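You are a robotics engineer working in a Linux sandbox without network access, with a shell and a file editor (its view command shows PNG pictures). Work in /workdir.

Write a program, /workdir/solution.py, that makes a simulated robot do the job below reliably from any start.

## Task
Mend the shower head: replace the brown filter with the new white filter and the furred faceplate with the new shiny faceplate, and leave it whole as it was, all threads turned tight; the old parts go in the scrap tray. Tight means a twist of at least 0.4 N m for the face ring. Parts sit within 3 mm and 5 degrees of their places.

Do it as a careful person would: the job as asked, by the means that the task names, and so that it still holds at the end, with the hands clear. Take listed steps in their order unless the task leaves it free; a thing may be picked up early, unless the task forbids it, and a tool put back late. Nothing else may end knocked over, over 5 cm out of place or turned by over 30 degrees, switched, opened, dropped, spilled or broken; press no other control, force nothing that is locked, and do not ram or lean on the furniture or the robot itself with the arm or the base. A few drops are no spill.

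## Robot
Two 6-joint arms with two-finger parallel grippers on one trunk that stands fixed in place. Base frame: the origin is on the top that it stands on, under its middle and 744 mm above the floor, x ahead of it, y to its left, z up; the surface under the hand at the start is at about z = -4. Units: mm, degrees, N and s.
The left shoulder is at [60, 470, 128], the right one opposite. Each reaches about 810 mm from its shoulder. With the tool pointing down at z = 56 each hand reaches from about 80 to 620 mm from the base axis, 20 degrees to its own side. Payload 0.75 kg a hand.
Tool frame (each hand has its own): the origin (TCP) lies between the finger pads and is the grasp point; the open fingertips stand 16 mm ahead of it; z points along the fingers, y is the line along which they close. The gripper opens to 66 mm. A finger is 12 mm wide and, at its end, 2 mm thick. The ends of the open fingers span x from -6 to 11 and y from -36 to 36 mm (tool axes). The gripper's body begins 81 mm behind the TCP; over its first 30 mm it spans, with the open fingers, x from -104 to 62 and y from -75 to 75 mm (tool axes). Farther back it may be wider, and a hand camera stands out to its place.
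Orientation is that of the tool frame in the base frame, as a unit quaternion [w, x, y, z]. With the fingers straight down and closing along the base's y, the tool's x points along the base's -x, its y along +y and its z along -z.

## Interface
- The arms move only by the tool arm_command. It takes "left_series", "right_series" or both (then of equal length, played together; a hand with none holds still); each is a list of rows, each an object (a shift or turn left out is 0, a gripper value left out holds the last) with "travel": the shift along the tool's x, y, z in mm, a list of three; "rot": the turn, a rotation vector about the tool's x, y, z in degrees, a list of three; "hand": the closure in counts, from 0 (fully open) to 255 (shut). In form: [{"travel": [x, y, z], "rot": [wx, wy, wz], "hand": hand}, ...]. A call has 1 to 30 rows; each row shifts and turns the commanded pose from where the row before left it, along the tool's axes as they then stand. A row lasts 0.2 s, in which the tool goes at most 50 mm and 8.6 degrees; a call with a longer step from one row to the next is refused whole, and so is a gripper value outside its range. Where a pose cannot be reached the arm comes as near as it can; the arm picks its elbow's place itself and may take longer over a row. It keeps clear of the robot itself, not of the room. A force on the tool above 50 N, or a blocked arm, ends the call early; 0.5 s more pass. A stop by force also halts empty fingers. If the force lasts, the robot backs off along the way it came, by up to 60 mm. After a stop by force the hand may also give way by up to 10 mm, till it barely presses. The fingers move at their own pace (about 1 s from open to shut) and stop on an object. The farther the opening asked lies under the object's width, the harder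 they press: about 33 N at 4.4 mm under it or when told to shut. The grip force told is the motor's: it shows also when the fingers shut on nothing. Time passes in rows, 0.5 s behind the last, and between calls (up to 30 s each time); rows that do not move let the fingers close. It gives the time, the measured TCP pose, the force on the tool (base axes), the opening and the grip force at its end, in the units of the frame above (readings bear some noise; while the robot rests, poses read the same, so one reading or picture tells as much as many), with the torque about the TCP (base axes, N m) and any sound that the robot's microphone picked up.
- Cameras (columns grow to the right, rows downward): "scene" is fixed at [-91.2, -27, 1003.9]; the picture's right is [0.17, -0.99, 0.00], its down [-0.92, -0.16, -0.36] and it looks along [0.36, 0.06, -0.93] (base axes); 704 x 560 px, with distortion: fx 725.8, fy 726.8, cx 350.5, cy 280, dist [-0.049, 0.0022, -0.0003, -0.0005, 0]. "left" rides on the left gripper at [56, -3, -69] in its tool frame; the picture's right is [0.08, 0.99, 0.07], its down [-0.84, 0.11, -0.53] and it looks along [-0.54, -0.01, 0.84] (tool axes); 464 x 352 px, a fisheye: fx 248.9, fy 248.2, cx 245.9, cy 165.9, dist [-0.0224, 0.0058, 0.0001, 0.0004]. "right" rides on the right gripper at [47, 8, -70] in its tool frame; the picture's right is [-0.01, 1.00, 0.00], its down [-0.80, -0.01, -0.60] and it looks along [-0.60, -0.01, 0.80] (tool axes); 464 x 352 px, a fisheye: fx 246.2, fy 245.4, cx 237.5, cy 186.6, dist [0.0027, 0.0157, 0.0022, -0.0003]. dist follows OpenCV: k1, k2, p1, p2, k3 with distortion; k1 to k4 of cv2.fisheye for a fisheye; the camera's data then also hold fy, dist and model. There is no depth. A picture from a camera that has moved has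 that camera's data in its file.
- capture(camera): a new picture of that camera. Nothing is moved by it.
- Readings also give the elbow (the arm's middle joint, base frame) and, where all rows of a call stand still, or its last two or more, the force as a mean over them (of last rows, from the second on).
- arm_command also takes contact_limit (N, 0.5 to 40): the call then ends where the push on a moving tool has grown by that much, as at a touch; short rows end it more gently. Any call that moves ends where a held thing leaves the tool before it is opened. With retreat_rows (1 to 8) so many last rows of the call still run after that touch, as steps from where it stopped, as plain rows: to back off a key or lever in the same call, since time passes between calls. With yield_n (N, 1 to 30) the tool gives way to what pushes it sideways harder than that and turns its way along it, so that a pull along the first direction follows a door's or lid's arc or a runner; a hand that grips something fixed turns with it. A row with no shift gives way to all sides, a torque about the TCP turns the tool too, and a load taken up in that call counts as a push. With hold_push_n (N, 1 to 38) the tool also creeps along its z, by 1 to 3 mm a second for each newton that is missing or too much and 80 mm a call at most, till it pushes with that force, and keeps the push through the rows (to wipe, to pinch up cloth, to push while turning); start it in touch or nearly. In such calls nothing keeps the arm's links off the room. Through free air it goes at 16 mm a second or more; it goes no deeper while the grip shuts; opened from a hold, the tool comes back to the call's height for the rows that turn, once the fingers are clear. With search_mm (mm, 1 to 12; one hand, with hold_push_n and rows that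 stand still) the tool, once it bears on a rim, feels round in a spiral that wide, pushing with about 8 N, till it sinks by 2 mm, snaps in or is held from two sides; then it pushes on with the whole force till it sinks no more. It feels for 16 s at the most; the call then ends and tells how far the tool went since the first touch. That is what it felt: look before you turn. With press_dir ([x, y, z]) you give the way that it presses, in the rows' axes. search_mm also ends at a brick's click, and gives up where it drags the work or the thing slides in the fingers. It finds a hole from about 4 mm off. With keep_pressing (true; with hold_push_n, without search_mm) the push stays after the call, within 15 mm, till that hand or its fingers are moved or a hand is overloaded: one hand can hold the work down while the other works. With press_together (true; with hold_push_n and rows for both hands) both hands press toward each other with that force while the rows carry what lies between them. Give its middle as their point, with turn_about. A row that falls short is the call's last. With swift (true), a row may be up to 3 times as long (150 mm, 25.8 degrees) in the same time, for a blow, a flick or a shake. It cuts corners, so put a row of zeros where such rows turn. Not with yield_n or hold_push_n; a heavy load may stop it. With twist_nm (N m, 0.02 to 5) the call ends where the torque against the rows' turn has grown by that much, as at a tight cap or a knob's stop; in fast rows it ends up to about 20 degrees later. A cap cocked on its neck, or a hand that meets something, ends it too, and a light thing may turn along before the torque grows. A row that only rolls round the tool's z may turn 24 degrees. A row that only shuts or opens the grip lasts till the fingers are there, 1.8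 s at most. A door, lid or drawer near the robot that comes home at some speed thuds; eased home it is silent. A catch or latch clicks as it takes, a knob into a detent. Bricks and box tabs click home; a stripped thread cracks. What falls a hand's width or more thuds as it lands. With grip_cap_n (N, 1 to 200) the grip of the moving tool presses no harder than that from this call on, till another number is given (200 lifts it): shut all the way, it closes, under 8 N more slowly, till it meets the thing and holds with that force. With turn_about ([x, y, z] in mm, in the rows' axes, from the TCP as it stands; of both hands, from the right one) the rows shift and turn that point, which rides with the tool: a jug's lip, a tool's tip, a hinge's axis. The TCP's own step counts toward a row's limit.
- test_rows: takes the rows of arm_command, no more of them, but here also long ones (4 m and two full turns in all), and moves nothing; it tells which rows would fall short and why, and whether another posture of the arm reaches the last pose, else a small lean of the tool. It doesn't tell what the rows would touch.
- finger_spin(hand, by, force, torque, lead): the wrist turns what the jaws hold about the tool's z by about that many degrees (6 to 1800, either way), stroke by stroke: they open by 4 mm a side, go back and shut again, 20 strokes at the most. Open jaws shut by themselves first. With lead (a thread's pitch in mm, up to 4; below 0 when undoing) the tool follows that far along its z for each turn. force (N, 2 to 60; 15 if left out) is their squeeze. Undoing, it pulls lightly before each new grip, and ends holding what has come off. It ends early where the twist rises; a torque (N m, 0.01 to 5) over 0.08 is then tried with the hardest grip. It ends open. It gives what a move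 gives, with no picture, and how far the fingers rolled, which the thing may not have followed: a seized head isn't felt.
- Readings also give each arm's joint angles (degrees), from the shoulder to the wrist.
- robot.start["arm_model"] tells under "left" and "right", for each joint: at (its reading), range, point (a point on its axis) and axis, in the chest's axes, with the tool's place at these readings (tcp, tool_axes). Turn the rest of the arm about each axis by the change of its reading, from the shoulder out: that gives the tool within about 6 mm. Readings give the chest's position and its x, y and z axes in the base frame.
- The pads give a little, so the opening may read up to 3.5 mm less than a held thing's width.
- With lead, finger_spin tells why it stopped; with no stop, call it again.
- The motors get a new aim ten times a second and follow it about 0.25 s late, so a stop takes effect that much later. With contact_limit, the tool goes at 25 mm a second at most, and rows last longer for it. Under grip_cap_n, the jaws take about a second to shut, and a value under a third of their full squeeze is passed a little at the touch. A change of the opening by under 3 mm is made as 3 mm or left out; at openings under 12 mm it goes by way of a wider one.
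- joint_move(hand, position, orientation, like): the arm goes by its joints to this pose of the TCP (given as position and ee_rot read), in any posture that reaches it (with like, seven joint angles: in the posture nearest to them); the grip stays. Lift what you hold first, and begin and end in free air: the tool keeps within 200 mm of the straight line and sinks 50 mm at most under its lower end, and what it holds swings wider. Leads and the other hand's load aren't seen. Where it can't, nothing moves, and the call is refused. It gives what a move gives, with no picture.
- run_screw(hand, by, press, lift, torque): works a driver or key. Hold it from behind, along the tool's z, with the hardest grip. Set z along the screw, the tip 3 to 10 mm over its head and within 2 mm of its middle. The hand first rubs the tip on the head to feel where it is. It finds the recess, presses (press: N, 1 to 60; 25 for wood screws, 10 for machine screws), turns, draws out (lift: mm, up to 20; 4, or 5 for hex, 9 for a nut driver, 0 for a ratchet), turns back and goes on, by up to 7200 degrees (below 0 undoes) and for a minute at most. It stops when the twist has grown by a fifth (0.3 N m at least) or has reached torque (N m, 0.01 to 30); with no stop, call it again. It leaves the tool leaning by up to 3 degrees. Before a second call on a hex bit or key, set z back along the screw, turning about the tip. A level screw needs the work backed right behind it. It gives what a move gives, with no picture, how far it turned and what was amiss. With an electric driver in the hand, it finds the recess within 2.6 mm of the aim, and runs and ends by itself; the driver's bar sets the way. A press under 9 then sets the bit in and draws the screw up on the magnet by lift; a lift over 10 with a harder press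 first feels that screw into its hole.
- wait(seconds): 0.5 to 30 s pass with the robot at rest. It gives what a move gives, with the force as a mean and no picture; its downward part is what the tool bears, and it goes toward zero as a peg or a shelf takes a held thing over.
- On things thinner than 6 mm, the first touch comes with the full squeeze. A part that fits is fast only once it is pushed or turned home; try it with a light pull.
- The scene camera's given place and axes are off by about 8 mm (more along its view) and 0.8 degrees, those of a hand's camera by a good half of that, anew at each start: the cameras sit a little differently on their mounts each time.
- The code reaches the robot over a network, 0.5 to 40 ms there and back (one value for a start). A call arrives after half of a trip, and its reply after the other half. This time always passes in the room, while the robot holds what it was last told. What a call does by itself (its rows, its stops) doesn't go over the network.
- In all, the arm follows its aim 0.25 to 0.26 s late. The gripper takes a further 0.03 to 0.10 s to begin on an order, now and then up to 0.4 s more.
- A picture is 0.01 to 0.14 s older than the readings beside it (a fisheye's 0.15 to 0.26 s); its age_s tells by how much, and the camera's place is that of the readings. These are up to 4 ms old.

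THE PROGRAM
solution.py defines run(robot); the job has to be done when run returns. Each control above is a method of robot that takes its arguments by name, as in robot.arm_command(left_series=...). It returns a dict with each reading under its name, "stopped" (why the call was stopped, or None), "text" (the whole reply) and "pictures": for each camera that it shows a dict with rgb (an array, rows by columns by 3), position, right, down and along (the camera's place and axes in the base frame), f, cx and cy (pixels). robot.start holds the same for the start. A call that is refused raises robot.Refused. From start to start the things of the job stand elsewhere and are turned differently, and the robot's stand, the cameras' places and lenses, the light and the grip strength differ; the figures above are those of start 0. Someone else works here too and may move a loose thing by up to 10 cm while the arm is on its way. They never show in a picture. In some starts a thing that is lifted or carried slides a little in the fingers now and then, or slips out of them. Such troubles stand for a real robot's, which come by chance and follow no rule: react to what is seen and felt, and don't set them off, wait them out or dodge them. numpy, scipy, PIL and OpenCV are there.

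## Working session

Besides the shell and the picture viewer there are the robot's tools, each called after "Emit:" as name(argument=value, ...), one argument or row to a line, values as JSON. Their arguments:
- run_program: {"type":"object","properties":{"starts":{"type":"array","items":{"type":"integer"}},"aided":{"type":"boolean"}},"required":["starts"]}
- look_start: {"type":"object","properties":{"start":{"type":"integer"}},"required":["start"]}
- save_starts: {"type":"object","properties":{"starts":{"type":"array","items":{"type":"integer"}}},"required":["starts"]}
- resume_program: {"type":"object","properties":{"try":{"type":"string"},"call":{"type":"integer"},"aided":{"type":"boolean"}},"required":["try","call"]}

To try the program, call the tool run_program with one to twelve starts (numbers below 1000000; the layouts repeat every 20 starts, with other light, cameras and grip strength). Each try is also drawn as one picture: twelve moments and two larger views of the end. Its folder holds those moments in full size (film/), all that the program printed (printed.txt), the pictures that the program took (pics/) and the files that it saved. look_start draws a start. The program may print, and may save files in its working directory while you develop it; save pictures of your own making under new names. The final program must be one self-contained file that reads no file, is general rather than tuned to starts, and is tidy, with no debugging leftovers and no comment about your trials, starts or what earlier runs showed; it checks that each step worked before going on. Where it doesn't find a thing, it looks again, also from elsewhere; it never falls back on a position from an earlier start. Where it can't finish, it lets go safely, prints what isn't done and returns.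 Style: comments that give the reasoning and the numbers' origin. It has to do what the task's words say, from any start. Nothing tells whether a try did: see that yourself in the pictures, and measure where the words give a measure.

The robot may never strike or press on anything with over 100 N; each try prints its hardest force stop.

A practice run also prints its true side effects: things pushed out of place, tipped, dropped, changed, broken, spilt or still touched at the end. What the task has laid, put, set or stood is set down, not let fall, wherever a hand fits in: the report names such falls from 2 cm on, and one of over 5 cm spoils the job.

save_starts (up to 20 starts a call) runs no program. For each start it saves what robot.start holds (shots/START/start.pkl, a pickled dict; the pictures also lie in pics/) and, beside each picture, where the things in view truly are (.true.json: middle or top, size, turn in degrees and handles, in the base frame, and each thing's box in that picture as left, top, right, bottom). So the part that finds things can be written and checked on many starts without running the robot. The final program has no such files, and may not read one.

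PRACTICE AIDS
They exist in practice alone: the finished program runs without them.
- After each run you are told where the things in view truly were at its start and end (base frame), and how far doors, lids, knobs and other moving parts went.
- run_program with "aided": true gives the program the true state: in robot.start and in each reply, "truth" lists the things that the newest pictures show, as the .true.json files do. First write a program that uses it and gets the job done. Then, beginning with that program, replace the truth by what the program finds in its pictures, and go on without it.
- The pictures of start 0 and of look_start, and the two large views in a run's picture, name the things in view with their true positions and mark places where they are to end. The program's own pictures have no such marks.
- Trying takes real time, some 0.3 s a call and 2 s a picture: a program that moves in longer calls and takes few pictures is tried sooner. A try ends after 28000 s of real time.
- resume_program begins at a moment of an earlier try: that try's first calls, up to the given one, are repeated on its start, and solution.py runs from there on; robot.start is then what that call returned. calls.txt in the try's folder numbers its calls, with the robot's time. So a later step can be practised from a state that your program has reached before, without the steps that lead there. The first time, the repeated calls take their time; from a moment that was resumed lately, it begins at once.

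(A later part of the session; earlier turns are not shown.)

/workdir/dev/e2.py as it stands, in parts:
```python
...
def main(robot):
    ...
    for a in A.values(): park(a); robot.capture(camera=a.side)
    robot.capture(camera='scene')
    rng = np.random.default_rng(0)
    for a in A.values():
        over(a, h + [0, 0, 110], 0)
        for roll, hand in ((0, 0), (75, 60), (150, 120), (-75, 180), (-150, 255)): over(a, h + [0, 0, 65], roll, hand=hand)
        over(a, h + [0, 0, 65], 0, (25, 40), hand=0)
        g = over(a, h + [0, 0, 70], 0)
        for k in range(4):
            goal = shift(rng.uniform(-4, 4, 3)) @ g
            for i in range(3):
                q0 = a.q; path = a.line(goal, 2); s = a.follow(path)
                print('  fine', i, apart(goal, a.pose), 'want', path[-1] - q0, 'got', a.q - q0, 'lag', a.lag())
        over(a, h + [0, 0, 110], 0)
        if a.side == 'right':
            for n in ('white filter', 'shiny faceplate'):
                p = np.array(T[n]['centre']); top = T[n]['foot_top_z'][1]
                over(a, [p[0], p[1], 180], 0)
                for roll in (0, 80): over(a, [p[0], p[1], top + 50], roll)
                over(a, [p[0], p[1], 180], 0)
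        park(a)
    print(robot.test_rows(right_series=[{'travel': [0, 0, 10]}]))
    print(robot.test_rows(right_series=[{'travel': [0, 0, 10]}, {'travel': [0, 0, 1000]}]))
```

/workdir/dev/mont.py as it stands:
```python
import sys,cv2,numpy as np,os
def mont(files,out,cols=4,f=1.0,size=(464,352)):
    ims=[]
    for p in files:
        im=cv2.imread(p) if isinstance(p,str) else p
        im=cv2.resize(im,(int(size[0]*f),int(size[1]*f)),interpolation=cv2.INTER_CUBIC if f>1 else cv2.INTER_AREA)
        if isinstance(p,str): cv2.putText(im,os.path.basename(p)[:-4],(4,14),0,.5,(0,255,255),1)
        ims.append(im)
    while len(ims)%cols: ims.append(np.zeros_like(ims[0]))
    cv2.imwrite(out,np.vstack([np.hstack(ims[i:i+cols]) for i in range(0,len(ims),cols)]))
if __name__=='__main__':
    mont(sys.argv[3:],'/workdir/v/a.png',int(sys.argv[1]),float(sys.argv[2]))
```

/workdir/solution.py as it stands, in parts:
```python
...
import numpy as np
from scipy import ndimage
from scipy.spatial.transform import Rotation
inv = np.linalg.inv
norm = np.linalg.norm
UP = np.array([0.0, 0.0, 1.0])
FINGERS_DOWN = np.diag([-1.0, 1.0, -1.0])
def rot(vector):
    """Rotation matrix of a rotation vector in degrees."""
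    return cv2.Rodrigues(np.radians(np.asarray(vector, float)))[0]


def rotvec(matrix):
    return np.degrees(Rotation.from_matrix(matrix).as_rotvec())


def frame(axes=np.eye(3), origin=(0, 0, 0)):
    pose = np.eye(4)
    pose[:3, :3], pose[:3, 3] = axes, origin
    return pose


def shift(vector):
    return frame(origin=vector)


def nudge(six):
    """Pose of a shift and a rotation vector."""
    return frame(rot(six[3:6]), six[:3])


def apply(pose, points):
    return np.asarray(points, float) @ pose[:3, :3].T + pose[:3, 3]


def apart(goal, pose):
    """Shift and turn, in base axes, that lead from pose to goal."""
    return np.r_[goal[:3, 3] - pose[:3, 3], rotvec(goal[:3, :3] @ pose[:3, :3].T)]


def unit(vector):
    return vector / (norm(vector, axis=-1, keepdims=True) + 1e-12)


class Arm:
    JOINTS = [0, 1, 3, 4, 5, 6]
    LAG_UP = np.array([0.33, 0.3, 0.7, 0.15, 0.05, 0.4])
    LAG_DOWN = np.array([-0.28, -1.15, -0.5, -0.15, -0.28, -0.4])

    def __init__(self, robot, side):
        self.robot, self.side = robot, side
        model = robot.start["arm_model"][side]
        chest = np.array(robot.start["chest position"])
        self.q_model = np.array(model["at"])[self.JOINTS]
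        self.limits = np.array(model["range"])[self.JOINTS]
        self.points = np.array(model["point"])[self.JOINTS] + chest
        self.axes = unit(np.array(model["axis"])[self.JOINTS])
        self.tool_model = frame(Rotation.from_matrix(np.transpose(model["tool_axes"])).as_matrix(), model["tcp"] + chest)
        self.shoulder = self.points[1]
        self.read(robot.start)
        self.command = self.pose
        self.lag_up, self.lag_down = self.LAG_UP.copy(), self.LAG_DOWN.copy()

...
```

View /workdir/v/a.png

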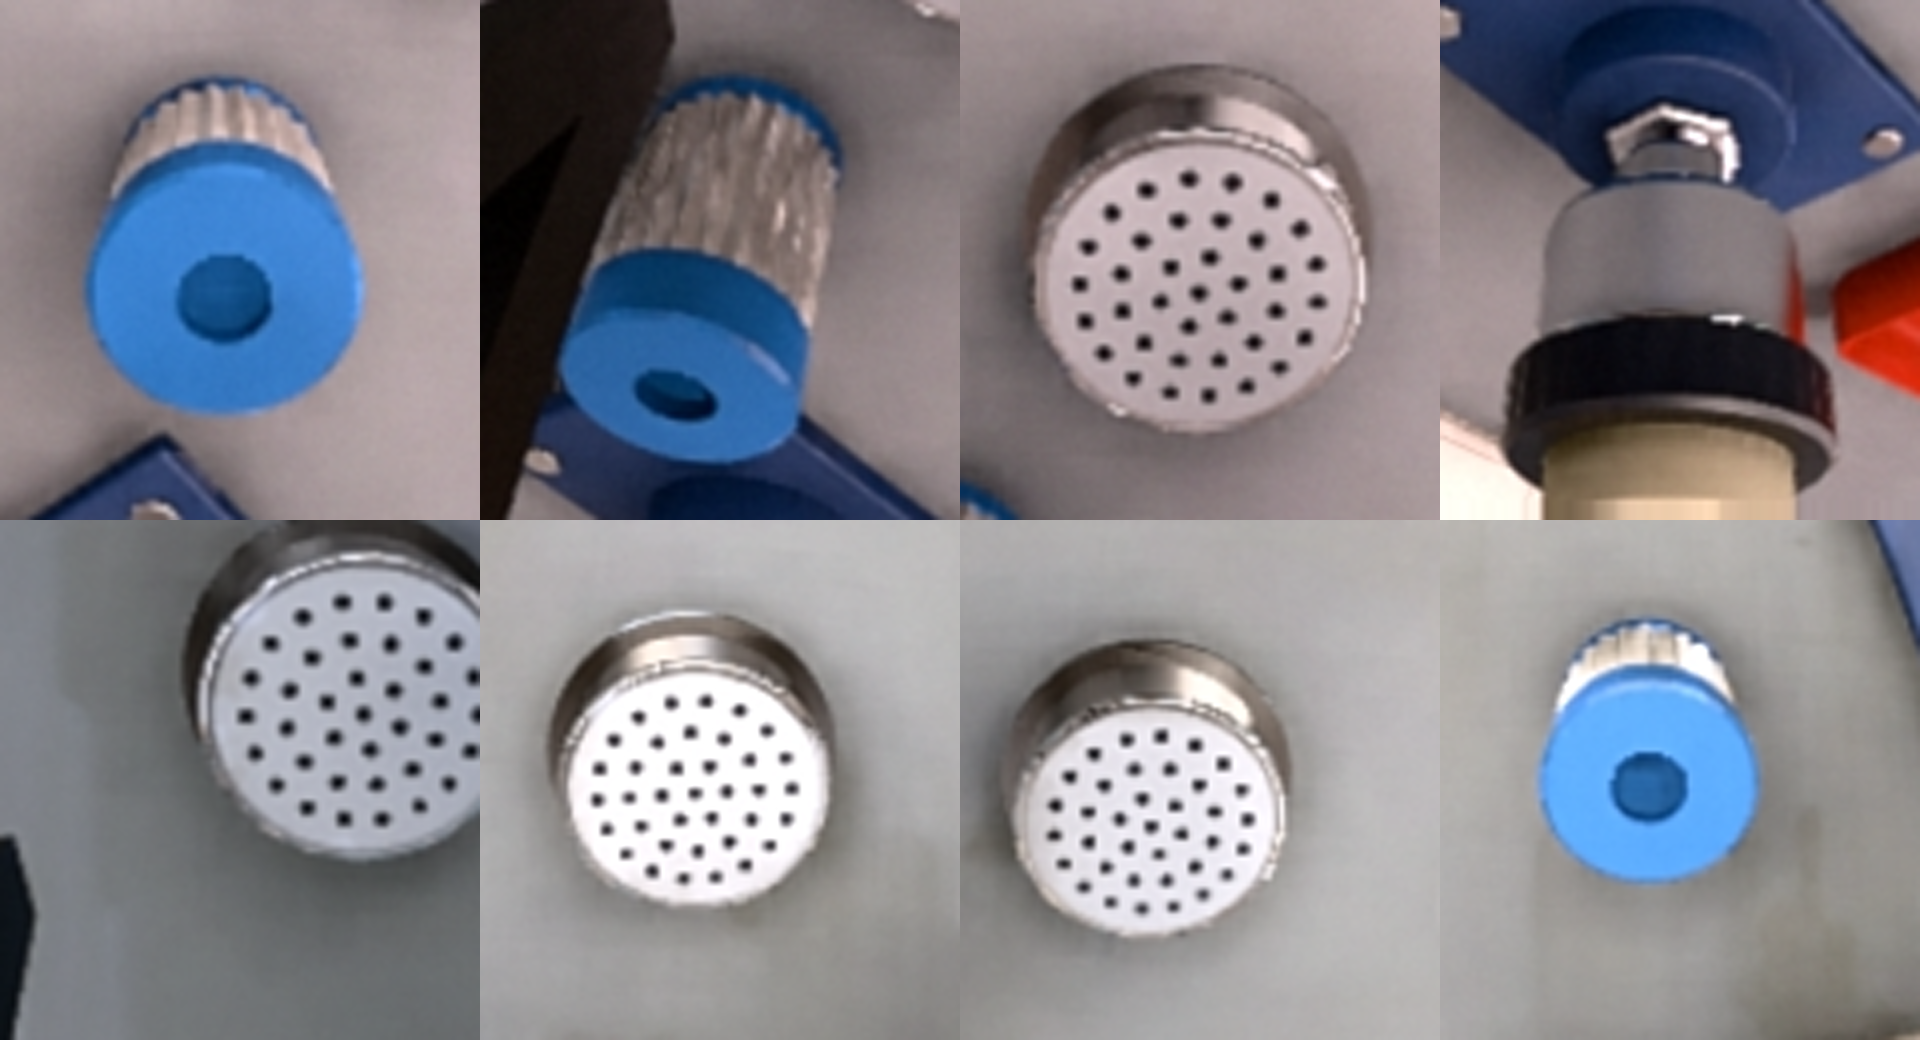

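```bash
cd /workdir; python3 - <<'EOF'
s=open('src/p1.py').read()
i=s.index('class Arm:')
open('src/p0.py','w').write(s[:i].rstrip()+'\n')
EOF
cat > src/p1.py <<'EOF'


class Trouble(Exception):
    """A step did not work."""


class Arm:
    JOINTS = [0, 1, 3, 4, 5, 6]
    LAG_UP = np.array([0.3, 0.25, 0.55, 0.2, 0.05, 0.35])
    LAG_DOWN = np.array([-0.3, -1.15, -0.45, -0.15, -0.2, -0.4])

    def __init__(self, robot, side):
        self.robot, self.side = robot, side
        model = robot.start["arm_model"][side]
        chest = np.array(robot.start["chest position"])
        self.q_model = np.array(model["at"])[self.JOINTS]
        self.limits = np.array(model["range"])[self.JOINTS]
        self.points = np.array(model["point"])[self.JOINTS] + chest
        self.axes = unit(np.array(model["axis"])[self.JOINTS])
        self.tool_model = frame(Rotation.from_matrix(np.transpose(model["tool_axes"])).as_matrix(), model["tcp"] + chest)
        self.shoulder = self.points[1]
        self.bias = np.zeros(6)
        self.read(robot.start)
        self.command = self.told
        self.lag_up, self.lag_down = self.LAG_UP.copy(), self.LAG_DOWN.copy()
        self.mount = inv(self.told) @ camera_pose(robot.start["pictures"][side])
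        self.told_mount = self.mount

    def chain(self, q):
        """Tool pose and Jacobian (per degree) at the joint angles q."""
        link, axes, points = np.eye(4), [], []
        for axis, point, turn in zip(self.axes, self.points, q - self.q_model):
            axes.append(link[:3, :3] @ axis)
            points.append(apply(link, point))
            turned = rot(axis * turn)
            link = link @ frame(turned, point - turned @ point)
        pose = link @ self.tool_model
        return pose, np.hstack([np.radians(np.cross(axes, pose[:3, 3] - points)), axes]).T

    def forward(self, q):
        return self.chain(q)[0]

    def inverse(self, goal, seed):
        """Joint angles near seed that reach goal, or None."""
        q = np.array(seed, float)
        for _ in range(25):
            pose, jacobian = self.chain(q)
            miss = apart(goal, pose)
            if np.abs(miss).max() < 1e-3:
                return q
            step = np.linalg.lstsq(jacobian, miss, rcond=None)[0]
            q += step * min(1, 20 / np.abs(step).max())
        return None

    def solve(self, goal, bend=26):
        out = goal[:3, 3] - 200 * goal[:3, 2] - self.shoulder
        q = np.array([bearing(out) * self.axes[0, 2], 20, 70, 0, 90, 0])
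        q[5] = rotvec(self.forward(q)[:3, :3].T @ goal[:3, :3])[2] * (self.axes[5] @ self.tool_model[:3, 2])
        q = self.inverse(goal, q)
        if q is None or (q < self.limits[:, 0] + 7).any() or (q > self.limits[:, 1] - 7).any() or q[2] < bend:
            return None
        return q

    def stance(self, position, lean=0.0, roll=0.0):
        turn = rot(UP * bearing(position - self.shoulder)) @ rot([0, -lean, 0])
        return frame(turn @ FINGERS_DOWN @ rot(UP * roll), position)

    def read(self, reply):
        self.reply = reply
        w, x, y, z = reply[self.side + "_ee_rot"]
        self.told = frame(Rotation.from_quat([x, y, z, w]).as_matrix(), reply[self.side + "_position"])
        angles = np.array(reply[self.side + "_joint angles"])[self.JOINTS]
        solved = self.inverse(self.told, angles)
        self.motors = angles if solved is None else solved
        self.width = reply[self.side + "_grip_width"]
        self.force = np.array(reply.get(self.side + "_mean force", reply[self.side + "_wrist_force"]))
        return reply

    @property
    def q(self):
        return self.motors + self.bias

    @property
    def pose(self):
        return self.forward(self.q)

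    def lag(self):
        aim = self.inverse(self.command, self.motors)
        return np.zeros(6) if aim is None else aim - self.motors

    def lose_command(self):
        self.command = self.forward(self.motors + (self.lag_up + self.lag_down) / 2)

    def regain_command(self):
        reply = self.reply
        self.command = self.told
        self.read(self.robot.joint_move(hand=self.side, position=reply[self.side + "_position"],
                                        orientation=reply[self.side + "_ee_rot"], like=reply[self.side + "_joint angles"]))

    def play(self, poses, opening=None, rest=2, **options):
        rows = []
        for pose in poses:
            step = inv(self.command) @ pose
            turn = rotvec(step[:3, :3])
            count = int(max(norm(step[:3, 3]) / 45, norm(turn) / 8.3)) + 1
            rows += [{"travel": (rot(-turn * i / count) @ step[:3, 3] / count).tolist(), "rot": (turn / count).tolist()}
                     for i in range(count)]
            self.command = pose
        rows += [{"travel": [0, 0, 0]} for _ in range(rest)]
        if opening is not None:
            rows[0]["hand"] = int(np.clip(round(255 * (1 - opening / 66)), 0, 255))
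        for first in range(0, len(rows), 30):
            self.read(self.robot.arm_command(**{self.side + "_series": rows[first:first + 30]}, **options))
            if self.reply["stopped"]:
                self.lose_command()
                break
        return self.reply["stopped"]

    def follow(self, path, **options):
        start, lag = self.q, self.lag()
        middle, half = (self.lag_up + self.lag_down) / 2, (self.lag_up - self.lag_down) / 2
        share = np.where(np.abs(path[-1] - start) > 1, 1.0, 0.7)
        up, down = np.maximum(lag, middle + share * half), np.minimum(lag, middle - share * half)
        up, down = np.where(share < 1, up, self.lag_up), np.where(share < 1, down, self.lag_down)
        idle = lag + np.clip(middle - lag, -0.3 * half, 0.3 * half)
        aim, sense, run, poses = start, np.zeros(6), np.zeros(6), []
        for q in path:
            move = np.where(np.abs(q - aim) > 0.03, q - aim, 0)
            run = np.where(move * sense < 0, 0, run) + np.abs(move)
            aim, sense = aim + move, np.where(move, np.sign(move), sense)
            poses.append(self.forward(aim - self.bias + np.where(sense > 0, up, np.where(sense < 0, down, idle))))
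        stopped = self.play(poses, **options)
        if not stopped:
            surprise = np.clip(self.lag() - np.where(sense > 0, self.lag_up, self.lag_down), -0.3, 0.3) * (run > 1)
            self.lag_up += surprise * np.where(sense > 0, 0.4, 0.15)
            self.lag_down += surprise * np.where(sense < 0, 0.4, 0.15)
            self.lag_up = np.maximum(self.lag_up, self.lag_down + 0.1)
        return stopped

    def swing(self, q_goal, **options):
        miss = apart(self.forward(q_goal), self.pose)
        count = int(max(norm(miss[:3]) / 22, norm(miss[3:]) / 5, np.abs(q_goal - self.q).max() / 5)) + 2
        return self.follow(self.q + np.outer(eased(count), q_goal - self.q), **options)

    def glide(self, goal, step=6, **options):
        pose, q, path = self.pose, self.q, []
        miss = apart(goal, pose)
        for share in eased(int(max(norm(miss[:3]) / step, norm(miss[3:]) / 5)) + 2):
            q = self.inverse(frame(rot(miss[3:] * share) @ pose[:3, :3], pose[:3, 3] + miss[:3] * share), q)
            if q is None:
                raise Trouble(f"the {self.side} arm cannot reach {goal[:3, 3].round()}")
            path.append(q)
        return self.follow(path, **options)

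    def settle(self, goal, across=0.35, height=0.8):
        allowed = np.array([across, across, height, 0.7, 0.7, 2.0])
        for i in range(8):
            pose, jacobian = self.chain(self.q)
            miss, jacobian = apart(goal, pose) / allowed, jacobian / allowed[:, None]
            if np.abs(miss).max() < 1:
                break
            for joints in ([3], [4], [3, 4], [1], [1, 3, 4], [2, 3, 4], [0, 3, 4], [1, 2, 3, 4], [0, 1, 3, 4], list(range(6))):
                step = np.zeros(6)
                step[joints] = np.linalg.lstsq(jacobian[:, joints], miss, rcond=None)[0]
                if np.abs(miss - jacobian @ step).max() < 0.7:
                    break
            self.follow([self.q + step / 2, self.q + step], rest=1)
        LOG('   settle', i, apart(goal, self.pose))

    def grip(self, opening, **options):
        self.play([], opening=opening, rest=int(abs(opening - self.width) / 12) + 3, **options)
        return self.width

    def look(self):
        picture = Picture(self.robot.capture(camera=self.side)["pictures"][self.side])
        motors = self.inverse(picture.pose @ inv(self.told_mount), self.motors)
        if motors is not None:
            self.motors = motors
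        picture.pose = self.pose @ self.mount
        picture.mask_fingers(inv(self.mount), self.width)
        return picture
EOF
cat >> src/p0.py <<'EOF'


def bearing(vector):
    return np.degrees(np.arctan2(vector[1], vector[0]))


def eased(count):
    """Shares of a way in so many steps, slow at both ends."""
    return (1 - np.cos(np.pi * np.arange(1, count + 1) / count)) / 2
EOF
cat > src/p2.py <<'EOF'


def camera_pose(data):
    axes = np.transpose([data["right"], data["down"], data["along"]])
    return frame(Rotation.from_matrix(axes).as_matrix(), data["position"])


def sample(image, pixels, how=cv2.INTER_CUBIC):
    pixels = np.asarray(pixels, np.float32)
    return cv2.remap(image, pixels[..., 0], pixels[..., 1], how, borderMode=cv2.BORDER_REPLICATE)


class Picture:
    def __init__(self, data):
        self.pose = camera_pose(data)
        self.focal = np.array([data["f"], data.get("fy", data["f"])])
        self.centre = np.array([data["cx"], data["cy"]])
        self.dist = np.r_[data.get("dist", []), np.zeros(5)]
        self.fisheye = data.get("model") == "fisheye"
        rgb = np.asarray(data["rgb"], np.float32)
        self.rgb = rgb
        self.blind = np.ones(rgb.shape[:2], np.uint8)
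        self.blind[3:-3, 3:-3] = 0
        some = rgb[:len(rgb) // 2 if self.fisheye else None].reshape(-1, 3)[::7]
        greyish = some[(some.min(1) > 50) & (some.max(1) < 225) & (np.ptp(some, axis=1) < 0.25 * some.max(1))]
        self.colour = rgb / (np.median(greyish, axis=0) if len(greyish) > 100 else np.float32(128))
        red, green, blue = np.moveaxis(self.colour, 2, 0)
        self.light = self.colour.mean(2)
        bluish = (blue - red) / (blue + red + 0.2)
        reddish = (red - green) / (red + green + 0.2)
        self.tones = {
            "navy": ramp(bluish, 0, 0.2),
            "steel": ramp(bluish, 0.2, 0),
            "black": ramp(self.colour.max(2), 0.8, 0.4),
            "cream": (ramp(red, 0.5, 1.3) + ramp(bluish, 0, -0.06)) / 2 * ramp(reddish, 0.3, 0.15),
            "blue": ramp(bluish, 0.05, 0.4) * ramp(blue, 0.4, 1.1),
            "red": ramp(reddish, 0.1, 0.3),
        }

    def pixels(self, points):
        """Pixels of points given in the camera's frame (OpenCV's two lens models)."""
        x, y, z = np.moveaxis(np.asarray(points, float), -1, 0)
        k = self.dist
        if self.fisheye:
            radius = np.hypot(x, y) + 1e-9
            angle = np.arctan2(radius, z)
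            a2 = np.minimum(angle, 1.5) ** 2
            gain = angle * (1 + a2 * (k[0] + a2 * (k[1] + a2 * (k[2] + a2 * k[3])))) / radius
            u, v = x * gain, y * gain
        else:
            x, y = x / np.maximum(z, 1e-3), y / np.maximum(z, 1e-3)
            r2 = np.minimum(x * x + y * y, 2)
            gain = 1 + r2 * (k[0] + r2 * (k[1] + r2 * k[4]))
            u = x * gain + 2 * k[2] * x * y + k[3] * (r2 + 2 * x * x)
            v = y * gain + k[2] * (r2 + 2 * y * y) + 2 * k[3] * x * y
        return np.stack([u, v], -1) * self.focal + self.centre

    def project(self, points):
        return self.pixels(apply(inv(self.pose), points))

    def shows(self, pixels):
        column, row = np.moveaxis(np.clip(pixels, 0, np.array(self.blind.shape[::-1]) - 1).round().astype(int), -1, 0)
        return self.blind[row, column] == 0

    def mask_fingers(self, tool, width):
        for side in (-1, 1):
            corners = (FINGER_SHADOW + [0, width / 2, 0]) * [1, side, 1]
            border = np.vstack([np.linspace(a, b, 12) for a, b in zip(corners, np.roll(corners, -1, 0))])
            polygon = self.pixels(apply(tool, border)).round().astype(np.int32)
            cv2.fillPoly(self.blind, [polygon], 1)
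            cv2.polylines(self.blind, [polygon], True, 1, 7)

    def edges(self, pixels, normals, tones, reach):
        offsets = np.arange(-reach - 2, reach + 2.1, 0.5)
        lines = pixels[:, None] + normals[:, None] * offsets[:, None]

        def slope(image, chosen, blur):
            return 2 * ndimage.gaussian_filter1d(sample(image, lines[chosen]), blur, axis=1, order=1, mode="nearest")

        score = norm(slope(self.colour, slice(None), 1.4), axis=2)
        for tone in set(tones) & set(self.tones):
            chosen = tones == tone
            score[chosen] = np.sqrt(score[chosen] * np.maximum(-slope(self.tones[tone], chosen, 3), 0))
        peak = (score == ndimage.maximum_filter1d(score, 3, axis=1)) & (np.abs(offsets) <= reach)
        rows = np.arange(len(pixels))
        best = np.clip((score * peak * np.exp(-0.35 * (offsets / reach) ** 2)).argmax(1), 1, len(offsets) - 2)
        before, at, after = (score[rows, best + i] for i in (-1, 0, 1))
        offset = offsets[best] + 0.5 * np.clip(0.5 * (before - after) / (before - 2 * at + after - 1e-9), -1, 1)
        return pixels + normals * offset[:, None], peak[rows, best] & (at > 0.03)


def ramp(value, zero, one):
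    return np.clip((value - zero) / (one - zero), 0, 1)


FINGER_EDGES = np.array([[[12.85, 13.9, -12], [7.3, 1.68, 16]],
                         [[7.3, 0.09, 16], [-2.55, 0.03, 16]],
                         [[-2.55, 0.03, 16], [-15.43, 3.6, -20]]])
FINGER_SHADOW = np.array([[22, 75, -40], [17, 25, -27], [14.5, 17.5, -20], [7.3, 1.7, 16], [7.3, 0, 16], [-2.6, 0, 16],
                          [-37, 9.5, -80], [-37, 75, -80]])


def circle(radius, z, count, centre=(0, 0)):
    """Points of a level circle and its tangents."""
    angle = np.arange(count) * 2 * np.pi / count
    cos, sin, zero = np.cos(angle), np.sin(angle), np.zeros(count)
    return np.c_[centre[0] + radius * cos, centre[1] + radius * sin, zero + z], np.c_[-sin, cos, zero]


class Drum(NamedTuple):
    radius: float
    low: float
    high: float
    tone: str = ""
    centre: tuple = (0, 0)

    def raised(self, height):
        return self._replace(low=self.low + height, high=self.high + height)

    def outline(self, eye):
        points, tangents = circle(self.radius, 0, int(2 * self.radius) + 2, self.centre)
        toward = eye[:2] - self.centre
        near = (points[:, :2] - self.centre) @ toward > self.radius ** 2
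        above = eye[2] > (self.low + self.high) / 2
        points[:, 2] = np.where(near == above, self.low, self.high)
        tangents *= 1 if above else -1
        if norm(toward) > 1.1 * self.radius:
            for side in (-1, 1):
                angle = np.radians(bearing(toward)) + side * np.arccos(self.radius / norm(toward))
                x, y = self.centre + self.radius * np.array([np.cos(angle), np.sin(angle)])
                flank = np.array([[x, y, z] for z in np.arange(self.low + 2, self.high - 2, 3.5)]).reshape(-1, 3)
                points, tangents = np.vstack([points, flank]), np.vstack([tangents, 0 * flank + side * UP])
        return points, tangents

    def hides(self, points, eye, margin):
        ray, start = eye - points, points[:, :2] - self.centre
        ends = (np.array([[self.low], [self.high]]) - points[:, 2]) / (ray[:, 2] + 1e-9)
        enter, leave = np.maximum(ends.min(0), 0), np.minimum(ends.max(0), 1)
        nearest = np.clip(-(start * ray[:, :2]).sum(1) / ((ray[:, :2] ** 2).sum(1) + 1e-9), enter, leave)
        return (leave > enter + 1e-4) & (norm(start + nearest[:, None] * ray[:, :2], axis=1) < self.radius + margin)


class Slab(NamedTuple):
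    half_x: float
    half_y: float
    high: float
    tone: str

    def outline(self, eye):
        points, tangents = [], []
        for out in np.array([[1, 0], [0, 1], [-1, 0], [0, -1]]):
            along = np.array([-out[1], out[0]])
            z = 0 if eye[:2] @ out > np.abs(out) @ self[:2] else self.high
            points += [[*((out + along * share) * self[:2]), z] for share in np.linspace(-0.92, 0.92, 20)]
            tangents += [[*along, 0]] * 20
        return np.array(points), np.array(tangents)

    def hides(self, points, eye, margin):
        return np.zeros(len(points), bool)


class Shape:
    def __init__(self, *pieces):
        self.pieces = pieces
        self.height = max(piece.high for piece in pieces)

    def under(self, other, height):
        return Shape(*self.pieces, *(piece.raised(height) for piece in other.pieces))

    def hides(self, points, eye):
        return np.any([piece.hides(points, eye, 1.5) for piece in self.pieces], axis=0)

    def outline(self, eye):
        found = []
        for piece in self.pieces:
            if piece.tone:
                points, tangents = piece.outline(eye)
                hidden = np.zeros(len(points), bool)
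                for other in self.pieces:
                    if other is not piece:
                        hidden |= other.hides(points, eye, 1.0 if isinstance(piece, Slab) else -0.1)
                found.append((points[~hidden], tangents[~hidden], np.full((~hidden).sum(), piece.tone)))
        return [np.concatenate(column) for column in zip(*found)]

    def match(self, picture, placed, reach, covered):
        points, tangents, tones = self.outline(apply(inv(placed), picture.pose[:3, 3]))
        pixels = picture.project(apply(placed, points))
        along = unit(picture.project(apply(placed, points + 0.1 * tangents)) - pixels)
        keep = picture.shows(pixels) & ~covered(apply(placed, points))
        if not keep.any():
            return points[:0], pixels[:0], pixels[:0], 0
        normals = along[keep] @ [[0, 1], [-1, 0]]
        targets, found = picture.edges(pixels[keep], normals, tones[keep], reach)
        return points[keep][found], normals[found], targets[found], keep.sum()


class Fingers(Shape):
    height = 0

    def __init__(self, width):
        self.width = width

    def outline(self, eye):
        points, tangents = [], []
        for side in (-1, 1):
            for (a, b), count in zip((FINGER_EDGES + [0, self.width / 2, 0]) * [1, side, 1], (16, 8, 16)):
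                points += [a + share * (b - a) for share in np.linspace(0.12, 0.88, count)]
                tangents += [side * unit(b - a)] * count
        return np.array(points), np.array(tangents), np.full(len(points), "black")


class Sighting(NamedTuple):
    pose: np.ndarray
    share: float
    count: int


def fit(picture, shape, guess, size, spread, reach=8, cover=()):
    pivot, scale = shift(UP * shape.height * size), np.diag([size, size, size, 1])
    eye = picture.pose[:3, 3]

    def posed(x):
        return guess @ pivot @ nudge(x) @ inv(pivot)

    def covered(points):
        hidden = np.zeros(len(points), bool)
        for other, pose in cover:
            hidden |= other.hides(apply(inv(pose @ scale), points), apply(inv(pose @ scale), eye))
        return hidden

    def misses(x):
        return ((picture.project(apply(posed(x) @ scale, points)) - targets) * normals).sum(1)

    x, prior = np.zeros(6), np.diag(np.asarray(spread, float) ** -2)
    reaches = [r for r in (30, 20, 13, 8, 5, 3) if r <= reach] + [2, 2]
    for reach in reaches:
        points, normals, targets, expected = shape.match(picture, posed(x) @ scale, reach, covered)
        if len(points) < 8:
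            return Sighting(guess, 0.0, 0)
        for softness in (reach / 2, reach / 3, reach / 4, reach / 4):
            miss = misses(x)
            jacobian = np.transpose([(misses(x + 0.01 * e) - miss) / 0.01 for e in np.eye(6)])
            weighted = jacobian.T / (1 + (miss / softness) ** 2) / (reach / 2) ** 2
            x = x - np.linalg.solve(weighted @ jacobian + prior, weighted @ miss + prior @ x)
    count = int((np.abs(misses(x)) < 1).sum())
    DRAW(picture, apply(posed(x) @ scale, points), targets, count / expected)
    return Sighting(posed(x), count / expected, count)


STAND = Shape(Slab(39.9, 59.8, 8, "navy"),
              *(Drum(4.58, 8, 11.5, "steel", (x, y)) for x in (-28, 28) for y in (-47.8, 47.8)),
              Drum(27, 8, 26), Drum(25, 50, 93.65))
RING = Shape(Drum(28.45, 0, 16, "black"))
OLD_PLATE = Shape(Drum(24.6, 0, 2.5, "cream"), Drum(20.8, 2.5, 20, "cream"))
FILTER = Shape(Drum(17.1, 0, 3, "blue"), Drum(16.5, 3, 42.3), Drum(17.1, 42.3, 54.3, "blue"))
RIM, RING_SEAT = 93.65, 84.55
OLD_HEAD = STAND.under(RING, RING_SEAT).under(Shape(Drum(20.8, 6.9, 20, "cream")), RIM)
EOF
sed -i '1i from typing import NamedTuple\n' src/p0.py
cat > dev/logw.py <<'EOF'

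import pickle, os, traceback
np.set_printoptions(precision=2, suppress=True, linewidth=220)
_L = dict(lines=[], n=0, pics=[], robot=None)
def LOG(*a):
    _L['lines'].append('%d ' % _L['n'] + ' '.join(' '.join(('%.2f' % x if isinstance(x, float) else str(x)).split()) for x in a))
def DRAW(picture, points, targets, share):
    _L['last'] = (picture, picture.project(points), targets, share)
def KEEP(tag=''):
    if 'last' not in _L: return
    picture, uv, targets, share = _L.pop('last'); z = 2
    im = cv2.resize(picture.rgb[..., ::-1].astype(np.uint8), None, fx=z, fy=z, interpolation=cv2.INTER_CUBIC)
    cs, _ = cv2.findContours(cv2.resize(picture.blind, None, fx=z, fy=z), cv2.RETR_LIST, cv2.CHAIN_APPROX_SIMPLE); cv2.drawContours(im, cs, -1, (0, 160, 160), 1)
    for b in targets: cv2.circle(im, tuple(int(v) for v in (b + .5) * z), 1, (0, 0, 255), -1)
    for a in uv: cv2.circle(im, tuple(int(v) for v in (a + .5) * z), 1, (0, 255, 0), -1)
    cv2.putText(im, '%s %.2f' % (tag, share), (5, 690), 0, 1, (0, 255, 255), 2)
    cv2.imwrite('fit_%04d_%s.jpg' % (_L['n'], tag.replace(' ', '_')), im, [1, 88])
class Logged:
    def __init__(s, robot):
        s._r, s.start, s.Refused, s.log = robot, robot.start, robot.Refused, [('start', {}, robot.start)]
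        s.truth = {t['name']: t for t in robot.start.get('truth') or []}; _L['robot'] = s
    def __getattr__(s, name):
        def f(**kw):
            r = getattr(s._r, name)(**kw); _L['n'] += 1
            keep = dict(r)
            keep['pictures'] = {c: dict(p, rgb=cv2.imencode('.png', np.asarray(p['rgb']))[1]) for c, p in (r.get('pictures') or {}).items()}
            s.log.append((name, kw, keep))
            if name == 'capture': s.truth.update({t['name']: t for t in r.get('truth') or []})
            extra = {k: v for k, v in r.items() if v and not k.startswith(('left_', 'right_', 'chest', 'left joints', 'right joints')) and k not in ('text', 'clock', 'truth', 'pictures', 'taken')}
            if extra: LOG('  !', name, r.get('clock'), extra)
            return r
        return f
    def save(s):
        pickle.dump(s.log, open('log.pkl', 'wb')); open('log.txt', 'w').write('\n'.join(_L['lines']) + '\n')
def TRUE(*names):
    r = _L['robot']
    if not r.truth: return
    r.capture(camera='scene')
    LOG('  truth', [(n, t['centre'], t['yaw'], t['tilt']) for n, t in r.truth.items() if any(m in n for m in names) and 'centre' in t])
def run(robot):
    robot = Logged(robot)
    try: main(robot)
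    except BaseException:
        LOG(traceback.format_exc()); raise
    finally: robot.save()
EOF
cat > src/p3.py <<'EOF'


class Bench:
    def __init__(self, robot):
        self.robot = robot
        self.arms = [Arm(robot, side) for side in ("left", "right")]
        self.size, self.head, self.sightings = 1.0, None, []

    def park(self, arm):
        arm.swing(arm.solve(arm.stance(np.array([290, arm.shoulder[1] * 0.8, 240]))))

    def hover(self, arm, position, lean=0, roll=0, **options):
        for more in range(0, 61, 5):
            q = arm.solve(arm.stance(position, lean + more, roll), bend=32)
            if q is not None:
                return arm.swing(q, **options)
        raise Trouble("out of reach")

    def find_camera(self, arm):
        picture = arm.look()
        picture.blind[3:-3, 3:-3] = 0
        seen = fit(picture, Fingers(arm.width), arm.pose, 1, [4, 4, 4, 0.25, 0.25, 0.25], reach=30)
        KEEP('fingers')
        LOG('fingers', arm.side, seen.share, apart(seen.pose, arm.pose))
        arm.mount = inv(seen.pose) @ picture.pose

    def adjust(self):
        def unpack(x):
            return frame(rot(UP * x[15]), x[12:15]), x[16] / 100

        def misses(x):
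            head, size = unpack(x)
            rows = []
            for arm, motors, seen in self.sightings:
                i = 6 * self.arms.index(arm)
                tool = arm.forward(motors + x[i:i + 6])
                miss = apart(head @ inv(arm.mount @ frame(seen[:3, :3], seen[:3, 3] * size)), tool) / [0.5, 0.5, 0.5, 0.15, 0.15, 0.2]
                rows += [miss / (1 + miss @ miss / 24) ** 0.25, (tool - arm.forward(motors))[:3, 3] / 20]
            return np.concatenate(rows + [x[:12] / np.tile([2, 1.5, 1.5, 4, 4, 4], 2), [(size - 1) / 0.05]])

        x = np.r_[self.arms[0].bias, self.arms[1].bias, self.head[:3, 3], bearing(self.head[:3, 0]), 100 * self.size]
        result = least_squares(misses, x, max_nfev=8)
        x = result.x
        self.arms[0].bias, self.arms[1].bias = x[:6], x[6:12]
        self.head, self.size = unpack(x)
        LOG('adjust', x, result.cost)

    def calibrate(self, arm):
        for height, back, side, lean, roll in ((200, 0, 0, 0, 0), (165, 0, 0, 0, 80), (165, 0, 0, 0, -80), (165, 0, 0, 15, 0), (175, 70, 50, 0, 0), (175, 70, -50, 0, 0), (150, 0, 0, 0, 0)):
            out = unit((self.head[:3, 3] - arm.shoulder) * [1, 1, 0])
            self.hover(arm, self.head[:3, 3] + UP * height * self.size - back * out + side * np.cross(UP, out), lean, roll)
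            picture = arm.look()
            seen = fit(picture, OLD_HEAD, self.head, self.size, [20, 20, 20, 4, 4, 6], reach=30)
            KEEP('head')
            LOG('calib', seen.share, seen.count, apart(seen.pose, self.head))
            if seen.share > 0.6:
                relative = inv(picture.pose) @ seen.pose
                self.sightings.append((arm, arm.motors, frame(relative[:3, :3], relative[:3, 3] / self.size)))
                self.adjust()
EOF
sed -i 's/^from scipy import ndimage/from scipy import ndimage\nfrom scipy.optimize import least_squares/' src/p0.py
cat > dev/e3.py <<'EOF'
def main(robot):
    B = Bench(robot); L, R = B.arms; T = robot.truth
    b = T['shower head body']; B.head = frame(rot(UP * (b['yaw'] + 90)), np.array(b['centre']) - 50 * UP)
    for a in B.arms:
        p = a.told; a.regain_command(); LOG('regain', apart(a.told, p), a.reply['clock'])
        B.park(a); B.find_camera(a)
    B.calibrate(R); B.park(R); B.calibrate(L)
    for a in B.arms: LOG('lags', a.lag_up, a.lag_down)
    a = L; s = B.size
    def see(shape=OLD_HEAD):
        seen = fit(a.look(), shape, B.head, s, [3, 3, 3, .5, .5, 1]); KEEP('head'); LOG('see', seen.share, seen.count, apart(seen.pose, B.head), 'tool in head', (inv(seen.pose) @ a.pose)[:3, 3], (inv(seen.pose) @ a.pose)[:2, 2] * 57.3, a.width, a.force, a.reply[a.side + '_torque']); return seen.pose
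    head = B.head
    for z in (135, 122, 103):
        g = a.stance(apply(head, UP * (z - 16) * s) + 16 * UP); a.glide(g); a.settle(g); head = see()
    # observer
    out = unit((B.head[:3, 3] - R.shoulder) * [1, 1, 0])
    B.hover(R, B.head[:3, 3] - 170 * out + UP * 200, 30); B.hover(R, B.head[:3, 3] - 150 * out + UP * 90, 50); R.look()
    a.grip(0, grip_cap_n=10); see(); a.grip(0, grip_cap_n=200); see()
    for i in range(12):
        a.read(robot.finger_spin(hand='left', by=-180, force=30, torque=1.5, lead=-2)); TRUE('ring', 'body', 'furred'); see(STAND); R.look()
        LOG(a.q)
        if a.width < 57: break
EOF
cat > mk.sh <<'EOF'
#!/bin/bash
cd /workdir; cat src/p0.py src/p2.py src/p1.py src/p3.py dev/logw.py $1 > solution.py
EOF
chmod +x mk.sh; ./mk.sh dev/e3.py
```

```text
(no output)
```

Emit:
run_program(
  starts=[0],
  aided=true,
)

```text
start 0: the program ran to its end; ended at 357 s after 86 calls; force stops 0; side effects: sh body is still touched; sh ring is still touched; picture: runs/004_start0/film.png
truly, at the start (base frame, mm): white filter middle [301.0, -115.0, 22.0], turned -47.0 degrees; shiny faceplate middle [103.0, -8.0, 6.0], turned 15.0 degrees; face ring middle [278.0, 55.0, 85.0], turned -96.0 degrees; furred faceplate middle [278.0, 55.0, 96.0], turned -96.0 degrees; scrap top [134.0, 196.0, 0.0], turned -113.0 degrees; leaflet middle [515.0, -61.0, 124.0], turned -92.0 degrees; shower head body middle [278.0, 55.0, 45.0], turned -96.0 degrees; scrap tray middle [134.0, 196.0, 10.0], turned -113.0 degrees
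truly, at the end (base frame, mm): white filter middle [301.0, -115.0, 22.0], turned -47.0 degrees; shiny faceplate middle [103.0, -8.0, 6.0], turned 15.0 degrees; face ring middle [284.0, 57.0, 87.0], turned 52.0 degrees; furred faceplate middle [285.0, 58.0, 97.0], turned -96.0 degrees; scrap top [134.0, 196.0, 0.0], turned -113.0 degrees; shower head body middle [281.0, 56.0, 46.0], turned -96.0 degrees; scrap tray middle [134.0, 196.0, 10.0], turned -113.0 degrees; leaflet middle [515.0, -61.0, 124.0], turned -92.0 degrees
```

```bash
cd /workdir; cut -c1-330 runs/004_start0/log.txt | grep -v adjust | head -58;  grep adjust runs/004_start0/log.txt | tail -1; python3 dev/mont.py 4 1 $(ls runs/004_start0/fit*.jpg | sed -n '17p;19p;21p;33p') $(ls runs/004_start0/pics/*right.png | tail -13 | sed -n '1p;2p;4p;13p')
```

```text
1 regain [ 0.7 -0.4 -2.4 0.23 0.23 0. ] 0.80
3 fingers left 1.00 [-2.35 -5.96 -1.5 -0.1 0.05 0.06]
4 regain [ 0.4 0.5 -5.8 -0.69 0.46 0.12] 4.70
6 fingers right 0.97 [ 5.61 1.05 -6.19 0.01 0.02 0.08]
8 calib 0.87 155 [10.86 -1.48 -8.38 -1.39 -2.32 1.37]
10 calib 0.93 187 [ 1.15 -2.45 0.39 0.1 -0.31 0.02]
13 calib 0.92 174 [-1.2 -1.19 0.49 -0.7 0.13 0.01]
15 calib 0.94 136 [-0.58 0.39 -0.48 0.1 0.2 -0.03]
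17 calib 0.99 158 [-0.28 0.6 -1.91 -0.44 0.17 -0.22]
19 calib 0.94 117 [ 2.38 0.06 -0.11 0.16 0.03 -0.11]
21 calib 0.93 167 [-0.08 -0.03 -0.05 0.04 -0.03 -0.01]
24 calib 0.92 184 [ 4.86 -5.2 0.3 0.14 -1.77 -0.52]
26 calib 0.92 176 [-0.11 1.58 -0.47 0.64 0.3 -0.2 ]
29 calib 0.95 187 [ 1.45 -1.2 -0.53 -0.41 -0.66 0.16]
31 calib 0.96 153 [ 0.09 0.77 -0.77 0.08 -0.14 -0.25]
33 calib 0.95 122 [-1.32 -0.55 -1.19 -0.28 0.31 0.08]
35 calib 0.99 145 [-0.42 -1.21 -1.3 0.34 -0.13 0.04]
37 calib 0.95 175 [ 0.08 0.01 0.34 -0.07 0.04 0.14]
37 lags [ 0.26 -0.02 -0.04 0.24 0.14 0.4 ] [-0.23 -1.33 -0.92 -0.03 -0.14 -0.23]
37 lags [ 0.3 -0.06 -0.03 0.21 0.03 0.5 ] [-0.38 -1.44 -0.81 -0.12 -0.12 -0.28]
42 settle 4 [-0.29 -0.34 0.05 -0.01 0.09 0.24]
43 see 0.94 169 [ 0.23 -0.12 -0.03 -0.01 0.04 0.11] tool in head [ -0.14 0.39 130.78] [ 0.18 -0.08] 66.00 [ 1.2 -1.6 2.9] [0.1, 0.04, -0.04]
52 settle 7 [ 0.54 -0.69 1.06 0.18 -0.02 -0.22]
53 see 0.90 161 [ 0.19 -0.14 -0.22 -0.04 0.1 0.05] tool in head [ -1.08 0.63 117.16] [ 0.14 -0.22] 66.00 [-1.3 3.6 -2.2] [-0.06, -0.07, 0.04]
62 settle 7 [ 0.55 0.46 -0.2 0.52 -0.07 -0.14]
63 see 0.91 158 [ 0.28 -0.23 -0.47 -0.03 0.1 0.01] tool in head [ -0.91 -0.49 100.18] [ 0.19 -0.55] 66.00 [ 1.3 -1.8 -2.1] [-0.03, -0.08, -0.12]
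68 see 0.91 144 [ 0.46 -0.23 -0.38 0.25 -0.45 0.03] tool in head [ -0.69 1.23 100.16] [-0.5 -0.56] 55.50 [-0.27 0.92 -0.51] [-0.09, -0.02, 0.02]
70 see 0.91 144 [ 0.46 -0.25 -0.4 0.24 -0.47 0.01] tool in head [ -0.65 1.24 100.18] [-0.53 -0.55] 55.00 [-0.72 1.77 -0.11] [-0.06, -0.05, 0.03]
71 ! finger_spin 181.10 {'fingers rolled': -153.0, 'strokes': 5}
72 truth [('face ring', [278.0, 55.0, 86.0], 53.0, 0), ('furred faceplate', [278.0, 55.0, 96.0], -95.0, 0), ('shower head body', [278.0, 55.0, 45.0], -95.0, 0)]
73 see 0.91 71 [ 0.82 0.64 -0.41 0.18 -0.23 0.19] tool in head [ 3.51 -2.25 77.23] [-1.19 -0.83] 65.80 [ 0.67 -1.03 0.76] [0.08, 0.08, -0.01]
74 [ 61.32 26.53 82.09 1.23 71.38 175. ]
75 ! finger_spin 240.50 {'fingers rolled': -3.0, 'strokes': 3}
76 truth [('face ring', [278.0, 55.0, 86.0], 52.0, 0), ('furred faceplate', [277.0, 54.0, 96.0], -96.0, 0), ('shower head body', [278.0, 55.0, 45.0], -96.0, 0)]
77 see 0.96 72 [ 0.75 0.57 -0.75 0.22 -0.22 0.08] tool in head [ 6.51 -3.45 59.04] [-2.17 -1.05] 66.00 [ 0.19 -1.08 2.54] [0.0, -0.07, 0.0]
78 [ 60.72 28.57 82.46 2.22 69.42 175.36]
79 ! finger_spin 300.10 {'fingers rolled': -3.0, 'strokes': 3}
80 truth [('face ring', [278.0, 55.0, 86.0], 52.0, 0), ('furred faceplate', [278.0, 55.0, 96.0], -97.0, 0), ('shower head body', [278.0, 55.0, 45.0], -95.0, 0)]
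81 see 0.92 73 [ 0.75 0.62 -0.68 0.31 -0.25 0.02] tool in head [ 5.77 -5.6 49.8 ] [-2.51 -0.7 ] 66.00 [-0.98 0.65 2.51] [0.04, 0.06, -0.07]
82 [ 60.94 29.83 82.19 2.24 68.97 168.24]
83 ! finger_spin 356.90 {'stopped': 'the arm has no room for the strokes', 'fingers rolled': -3.0, 'strokes': 3}
84 truth [('face ring', [284.0, 57.0, 87.0], 52.0, 4), ('furred faceplate', [285.0, 58.0, 97.0], -96.0, 4), ('shower head body', [281.0, 56.0, 46.0], -96.0, 4)]
85 see 0.87 54 [ 0.34 0.38 -0.57 0.04 -0.08 0.03] tool in head [ 8.04 -8.8 38.46] [-3.58 -1.06] 42.30 [ 1.5 -2.1 -0.7] [0.06, 0.02, -0.25]
86 [ 60.39 31.51 81.64 3.71 68.06 174.68]
37 adjust [ -1.02 -0.38 0.14 1.7 0.88 -0.07 -0.85 -0.35 0.17 2.66 -0.29 1.1 278.91 56.67 -2.43 -5.94 96.54] 49.94
```

View /workdir/v/a.png

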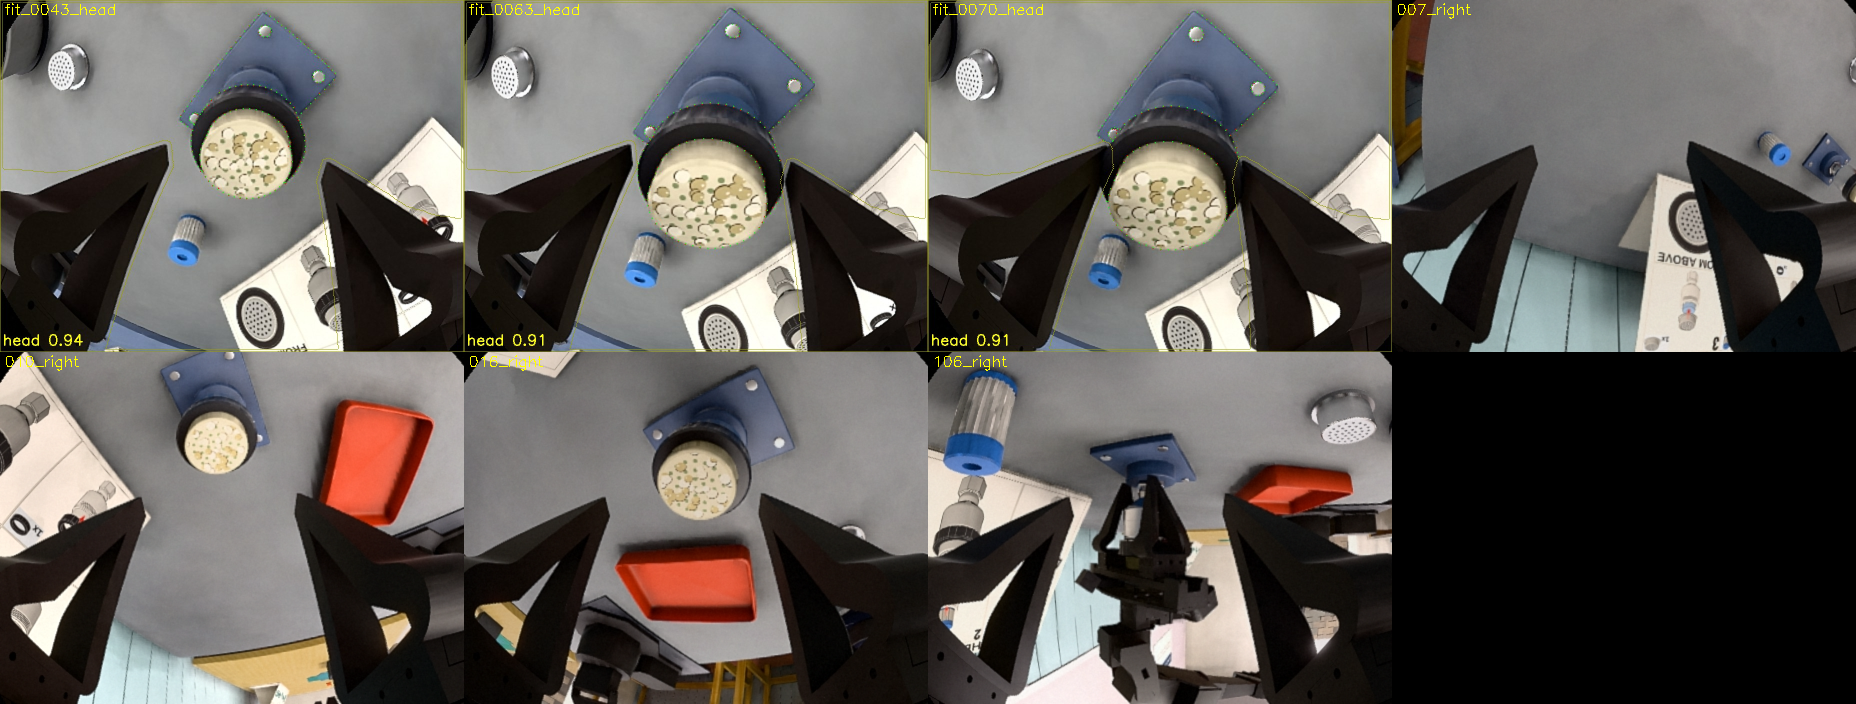

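```bash
cd /workdir; python3 - <<'EOF'
s=open('src/p1.py').read()
s=s.replace("[0.3, 0.25, 0.55, 0.2, 0.05, 0.35]","[0.28, -0.05, -0.03, 0.22, 0.1, 0.42]").replace("[-0.3, -1.15, -0.45, -0.15, -0.2, -0.4]","[-0.3, -1.4, -0.87, -0.08, -0.13, -0.28]")
s=s.replace("""            self.follow([self.q + step / 2, self.q + step], rest=1)
""","""            q0, l0 = self.q, self.lag()
            self.follow([self.q + step / 2, self.q + step], rest=1)
            LOG('     fine want', step, 'got', self.q - q0, 'lag', l0, self.lag())
""")
open('src/p1.py','w').write(s)
s=open('dev/e3.py').read()
s=s.replace("+ 16 * UP); a.glide(g)","+ 16 * UP, 0, 160); a.glide(g)")
s=s.replace("    head = B.head\n","    head = B.head; B.hover(a, a.pose[:3, 3], 0, 160)\n")
s=s.replace("B.hover(R, B.head[:3, 3] - 170 * out + UP * 200, 30); B.hover(R, B.head[:3, 3] - 150 * out + UP * 90, 50)","B.hover(R, B.head[:3, 3] - 190 * out + UP * 150, 50); B.hover(R, B.head[:3, 3] - 140 * out + UP * 85, 60)")
s=s[:s.index("    for i in range(12)")]+'''    for k in range(4):
        for i in range(4):
            q = a.q.copy(); q[5] += 80
            a.follow(a.q + np.outer(np.arange(1, 11) / 10, q - a.q)); TRUE('ring', 'body', 'furred'); see(STAND)
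        R.look()
        z = (inv(head) @ a.pose)[2, 3]
        if k == 3: break
        a.grip(66); TRUE('ring', 'body', 'furred')
        g = a.stance(apply(head, UP * z), 0, 160); a.swing(a.solve(g)); a.settle(g); see(STAND); a.grip(0); TRUE('ring', 'body', 'furred')
    for dz in (4, 4, 10, 20):
        g = shift(UP * dz) @ a.pose; a.glide(g); TRUE('ring', 'body', 'furred'); see(STAND); R.look()
'''
open('dev/e3.py','w').write(s)
EOF
./mk.sh dev/e3.py
```

```text
(no output)
```

Emit:
run_program(
  starts=[0],
  aided=true,
)

```text
start 0: the program ran to its end; ended at 250 s after 177 calls; force stops 0; side effects: sh ring is still touched; picture: runs/005_start0/film.png
truly, at the start (base frame, mm): white filter middle [301.0, -115.0, 22.0], turned -47.0 degrees; shiny faceplate middle [103.0, -8.0, 6.0], turned 15.0 degrees; face ring middle [278.0, 55.0, 85.0], turned -96.0 degrees; furred faceplate middle [278.0, 55.0, 96.0], turned -96.0 degrees; scrap top [134.0, 196.0, 0.0], turned -113.0 degrees; leaflet middle [515.0, -61.0, 124.0], turned -92.0 degrees; shower head body middle [278.0, 55.0, 45.0], turned -96.0 degrees; scrap tray middle [134.0, 196.0, 10.0], turned -113.0 degrees
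truly, at the end (base frame, mm): white filter middle [301.0, -115.0, 22.0], turned -47.0 degrees; shiny faceplate middle [103.0, -8.0, 6.0], turned 15.0 degrees; face ring middle [278.0, 55.0, 127.0], turned 103.0 degrees; furred faceplate middle [278.0, 55.0, 130.0], turned -93.0 degrees; scrap top [134.0, 196.0, 0.0], turned -113.0 degrees; shower head body middle [278.0, 55.0, 80.0], turned -93.0 degrees; scrap tray middle [134.0, 196.0, 10.0], turned -113.0 degrees; leaflet middle [515.0, -61.0, 124.0], turned -92.0 degrees
```

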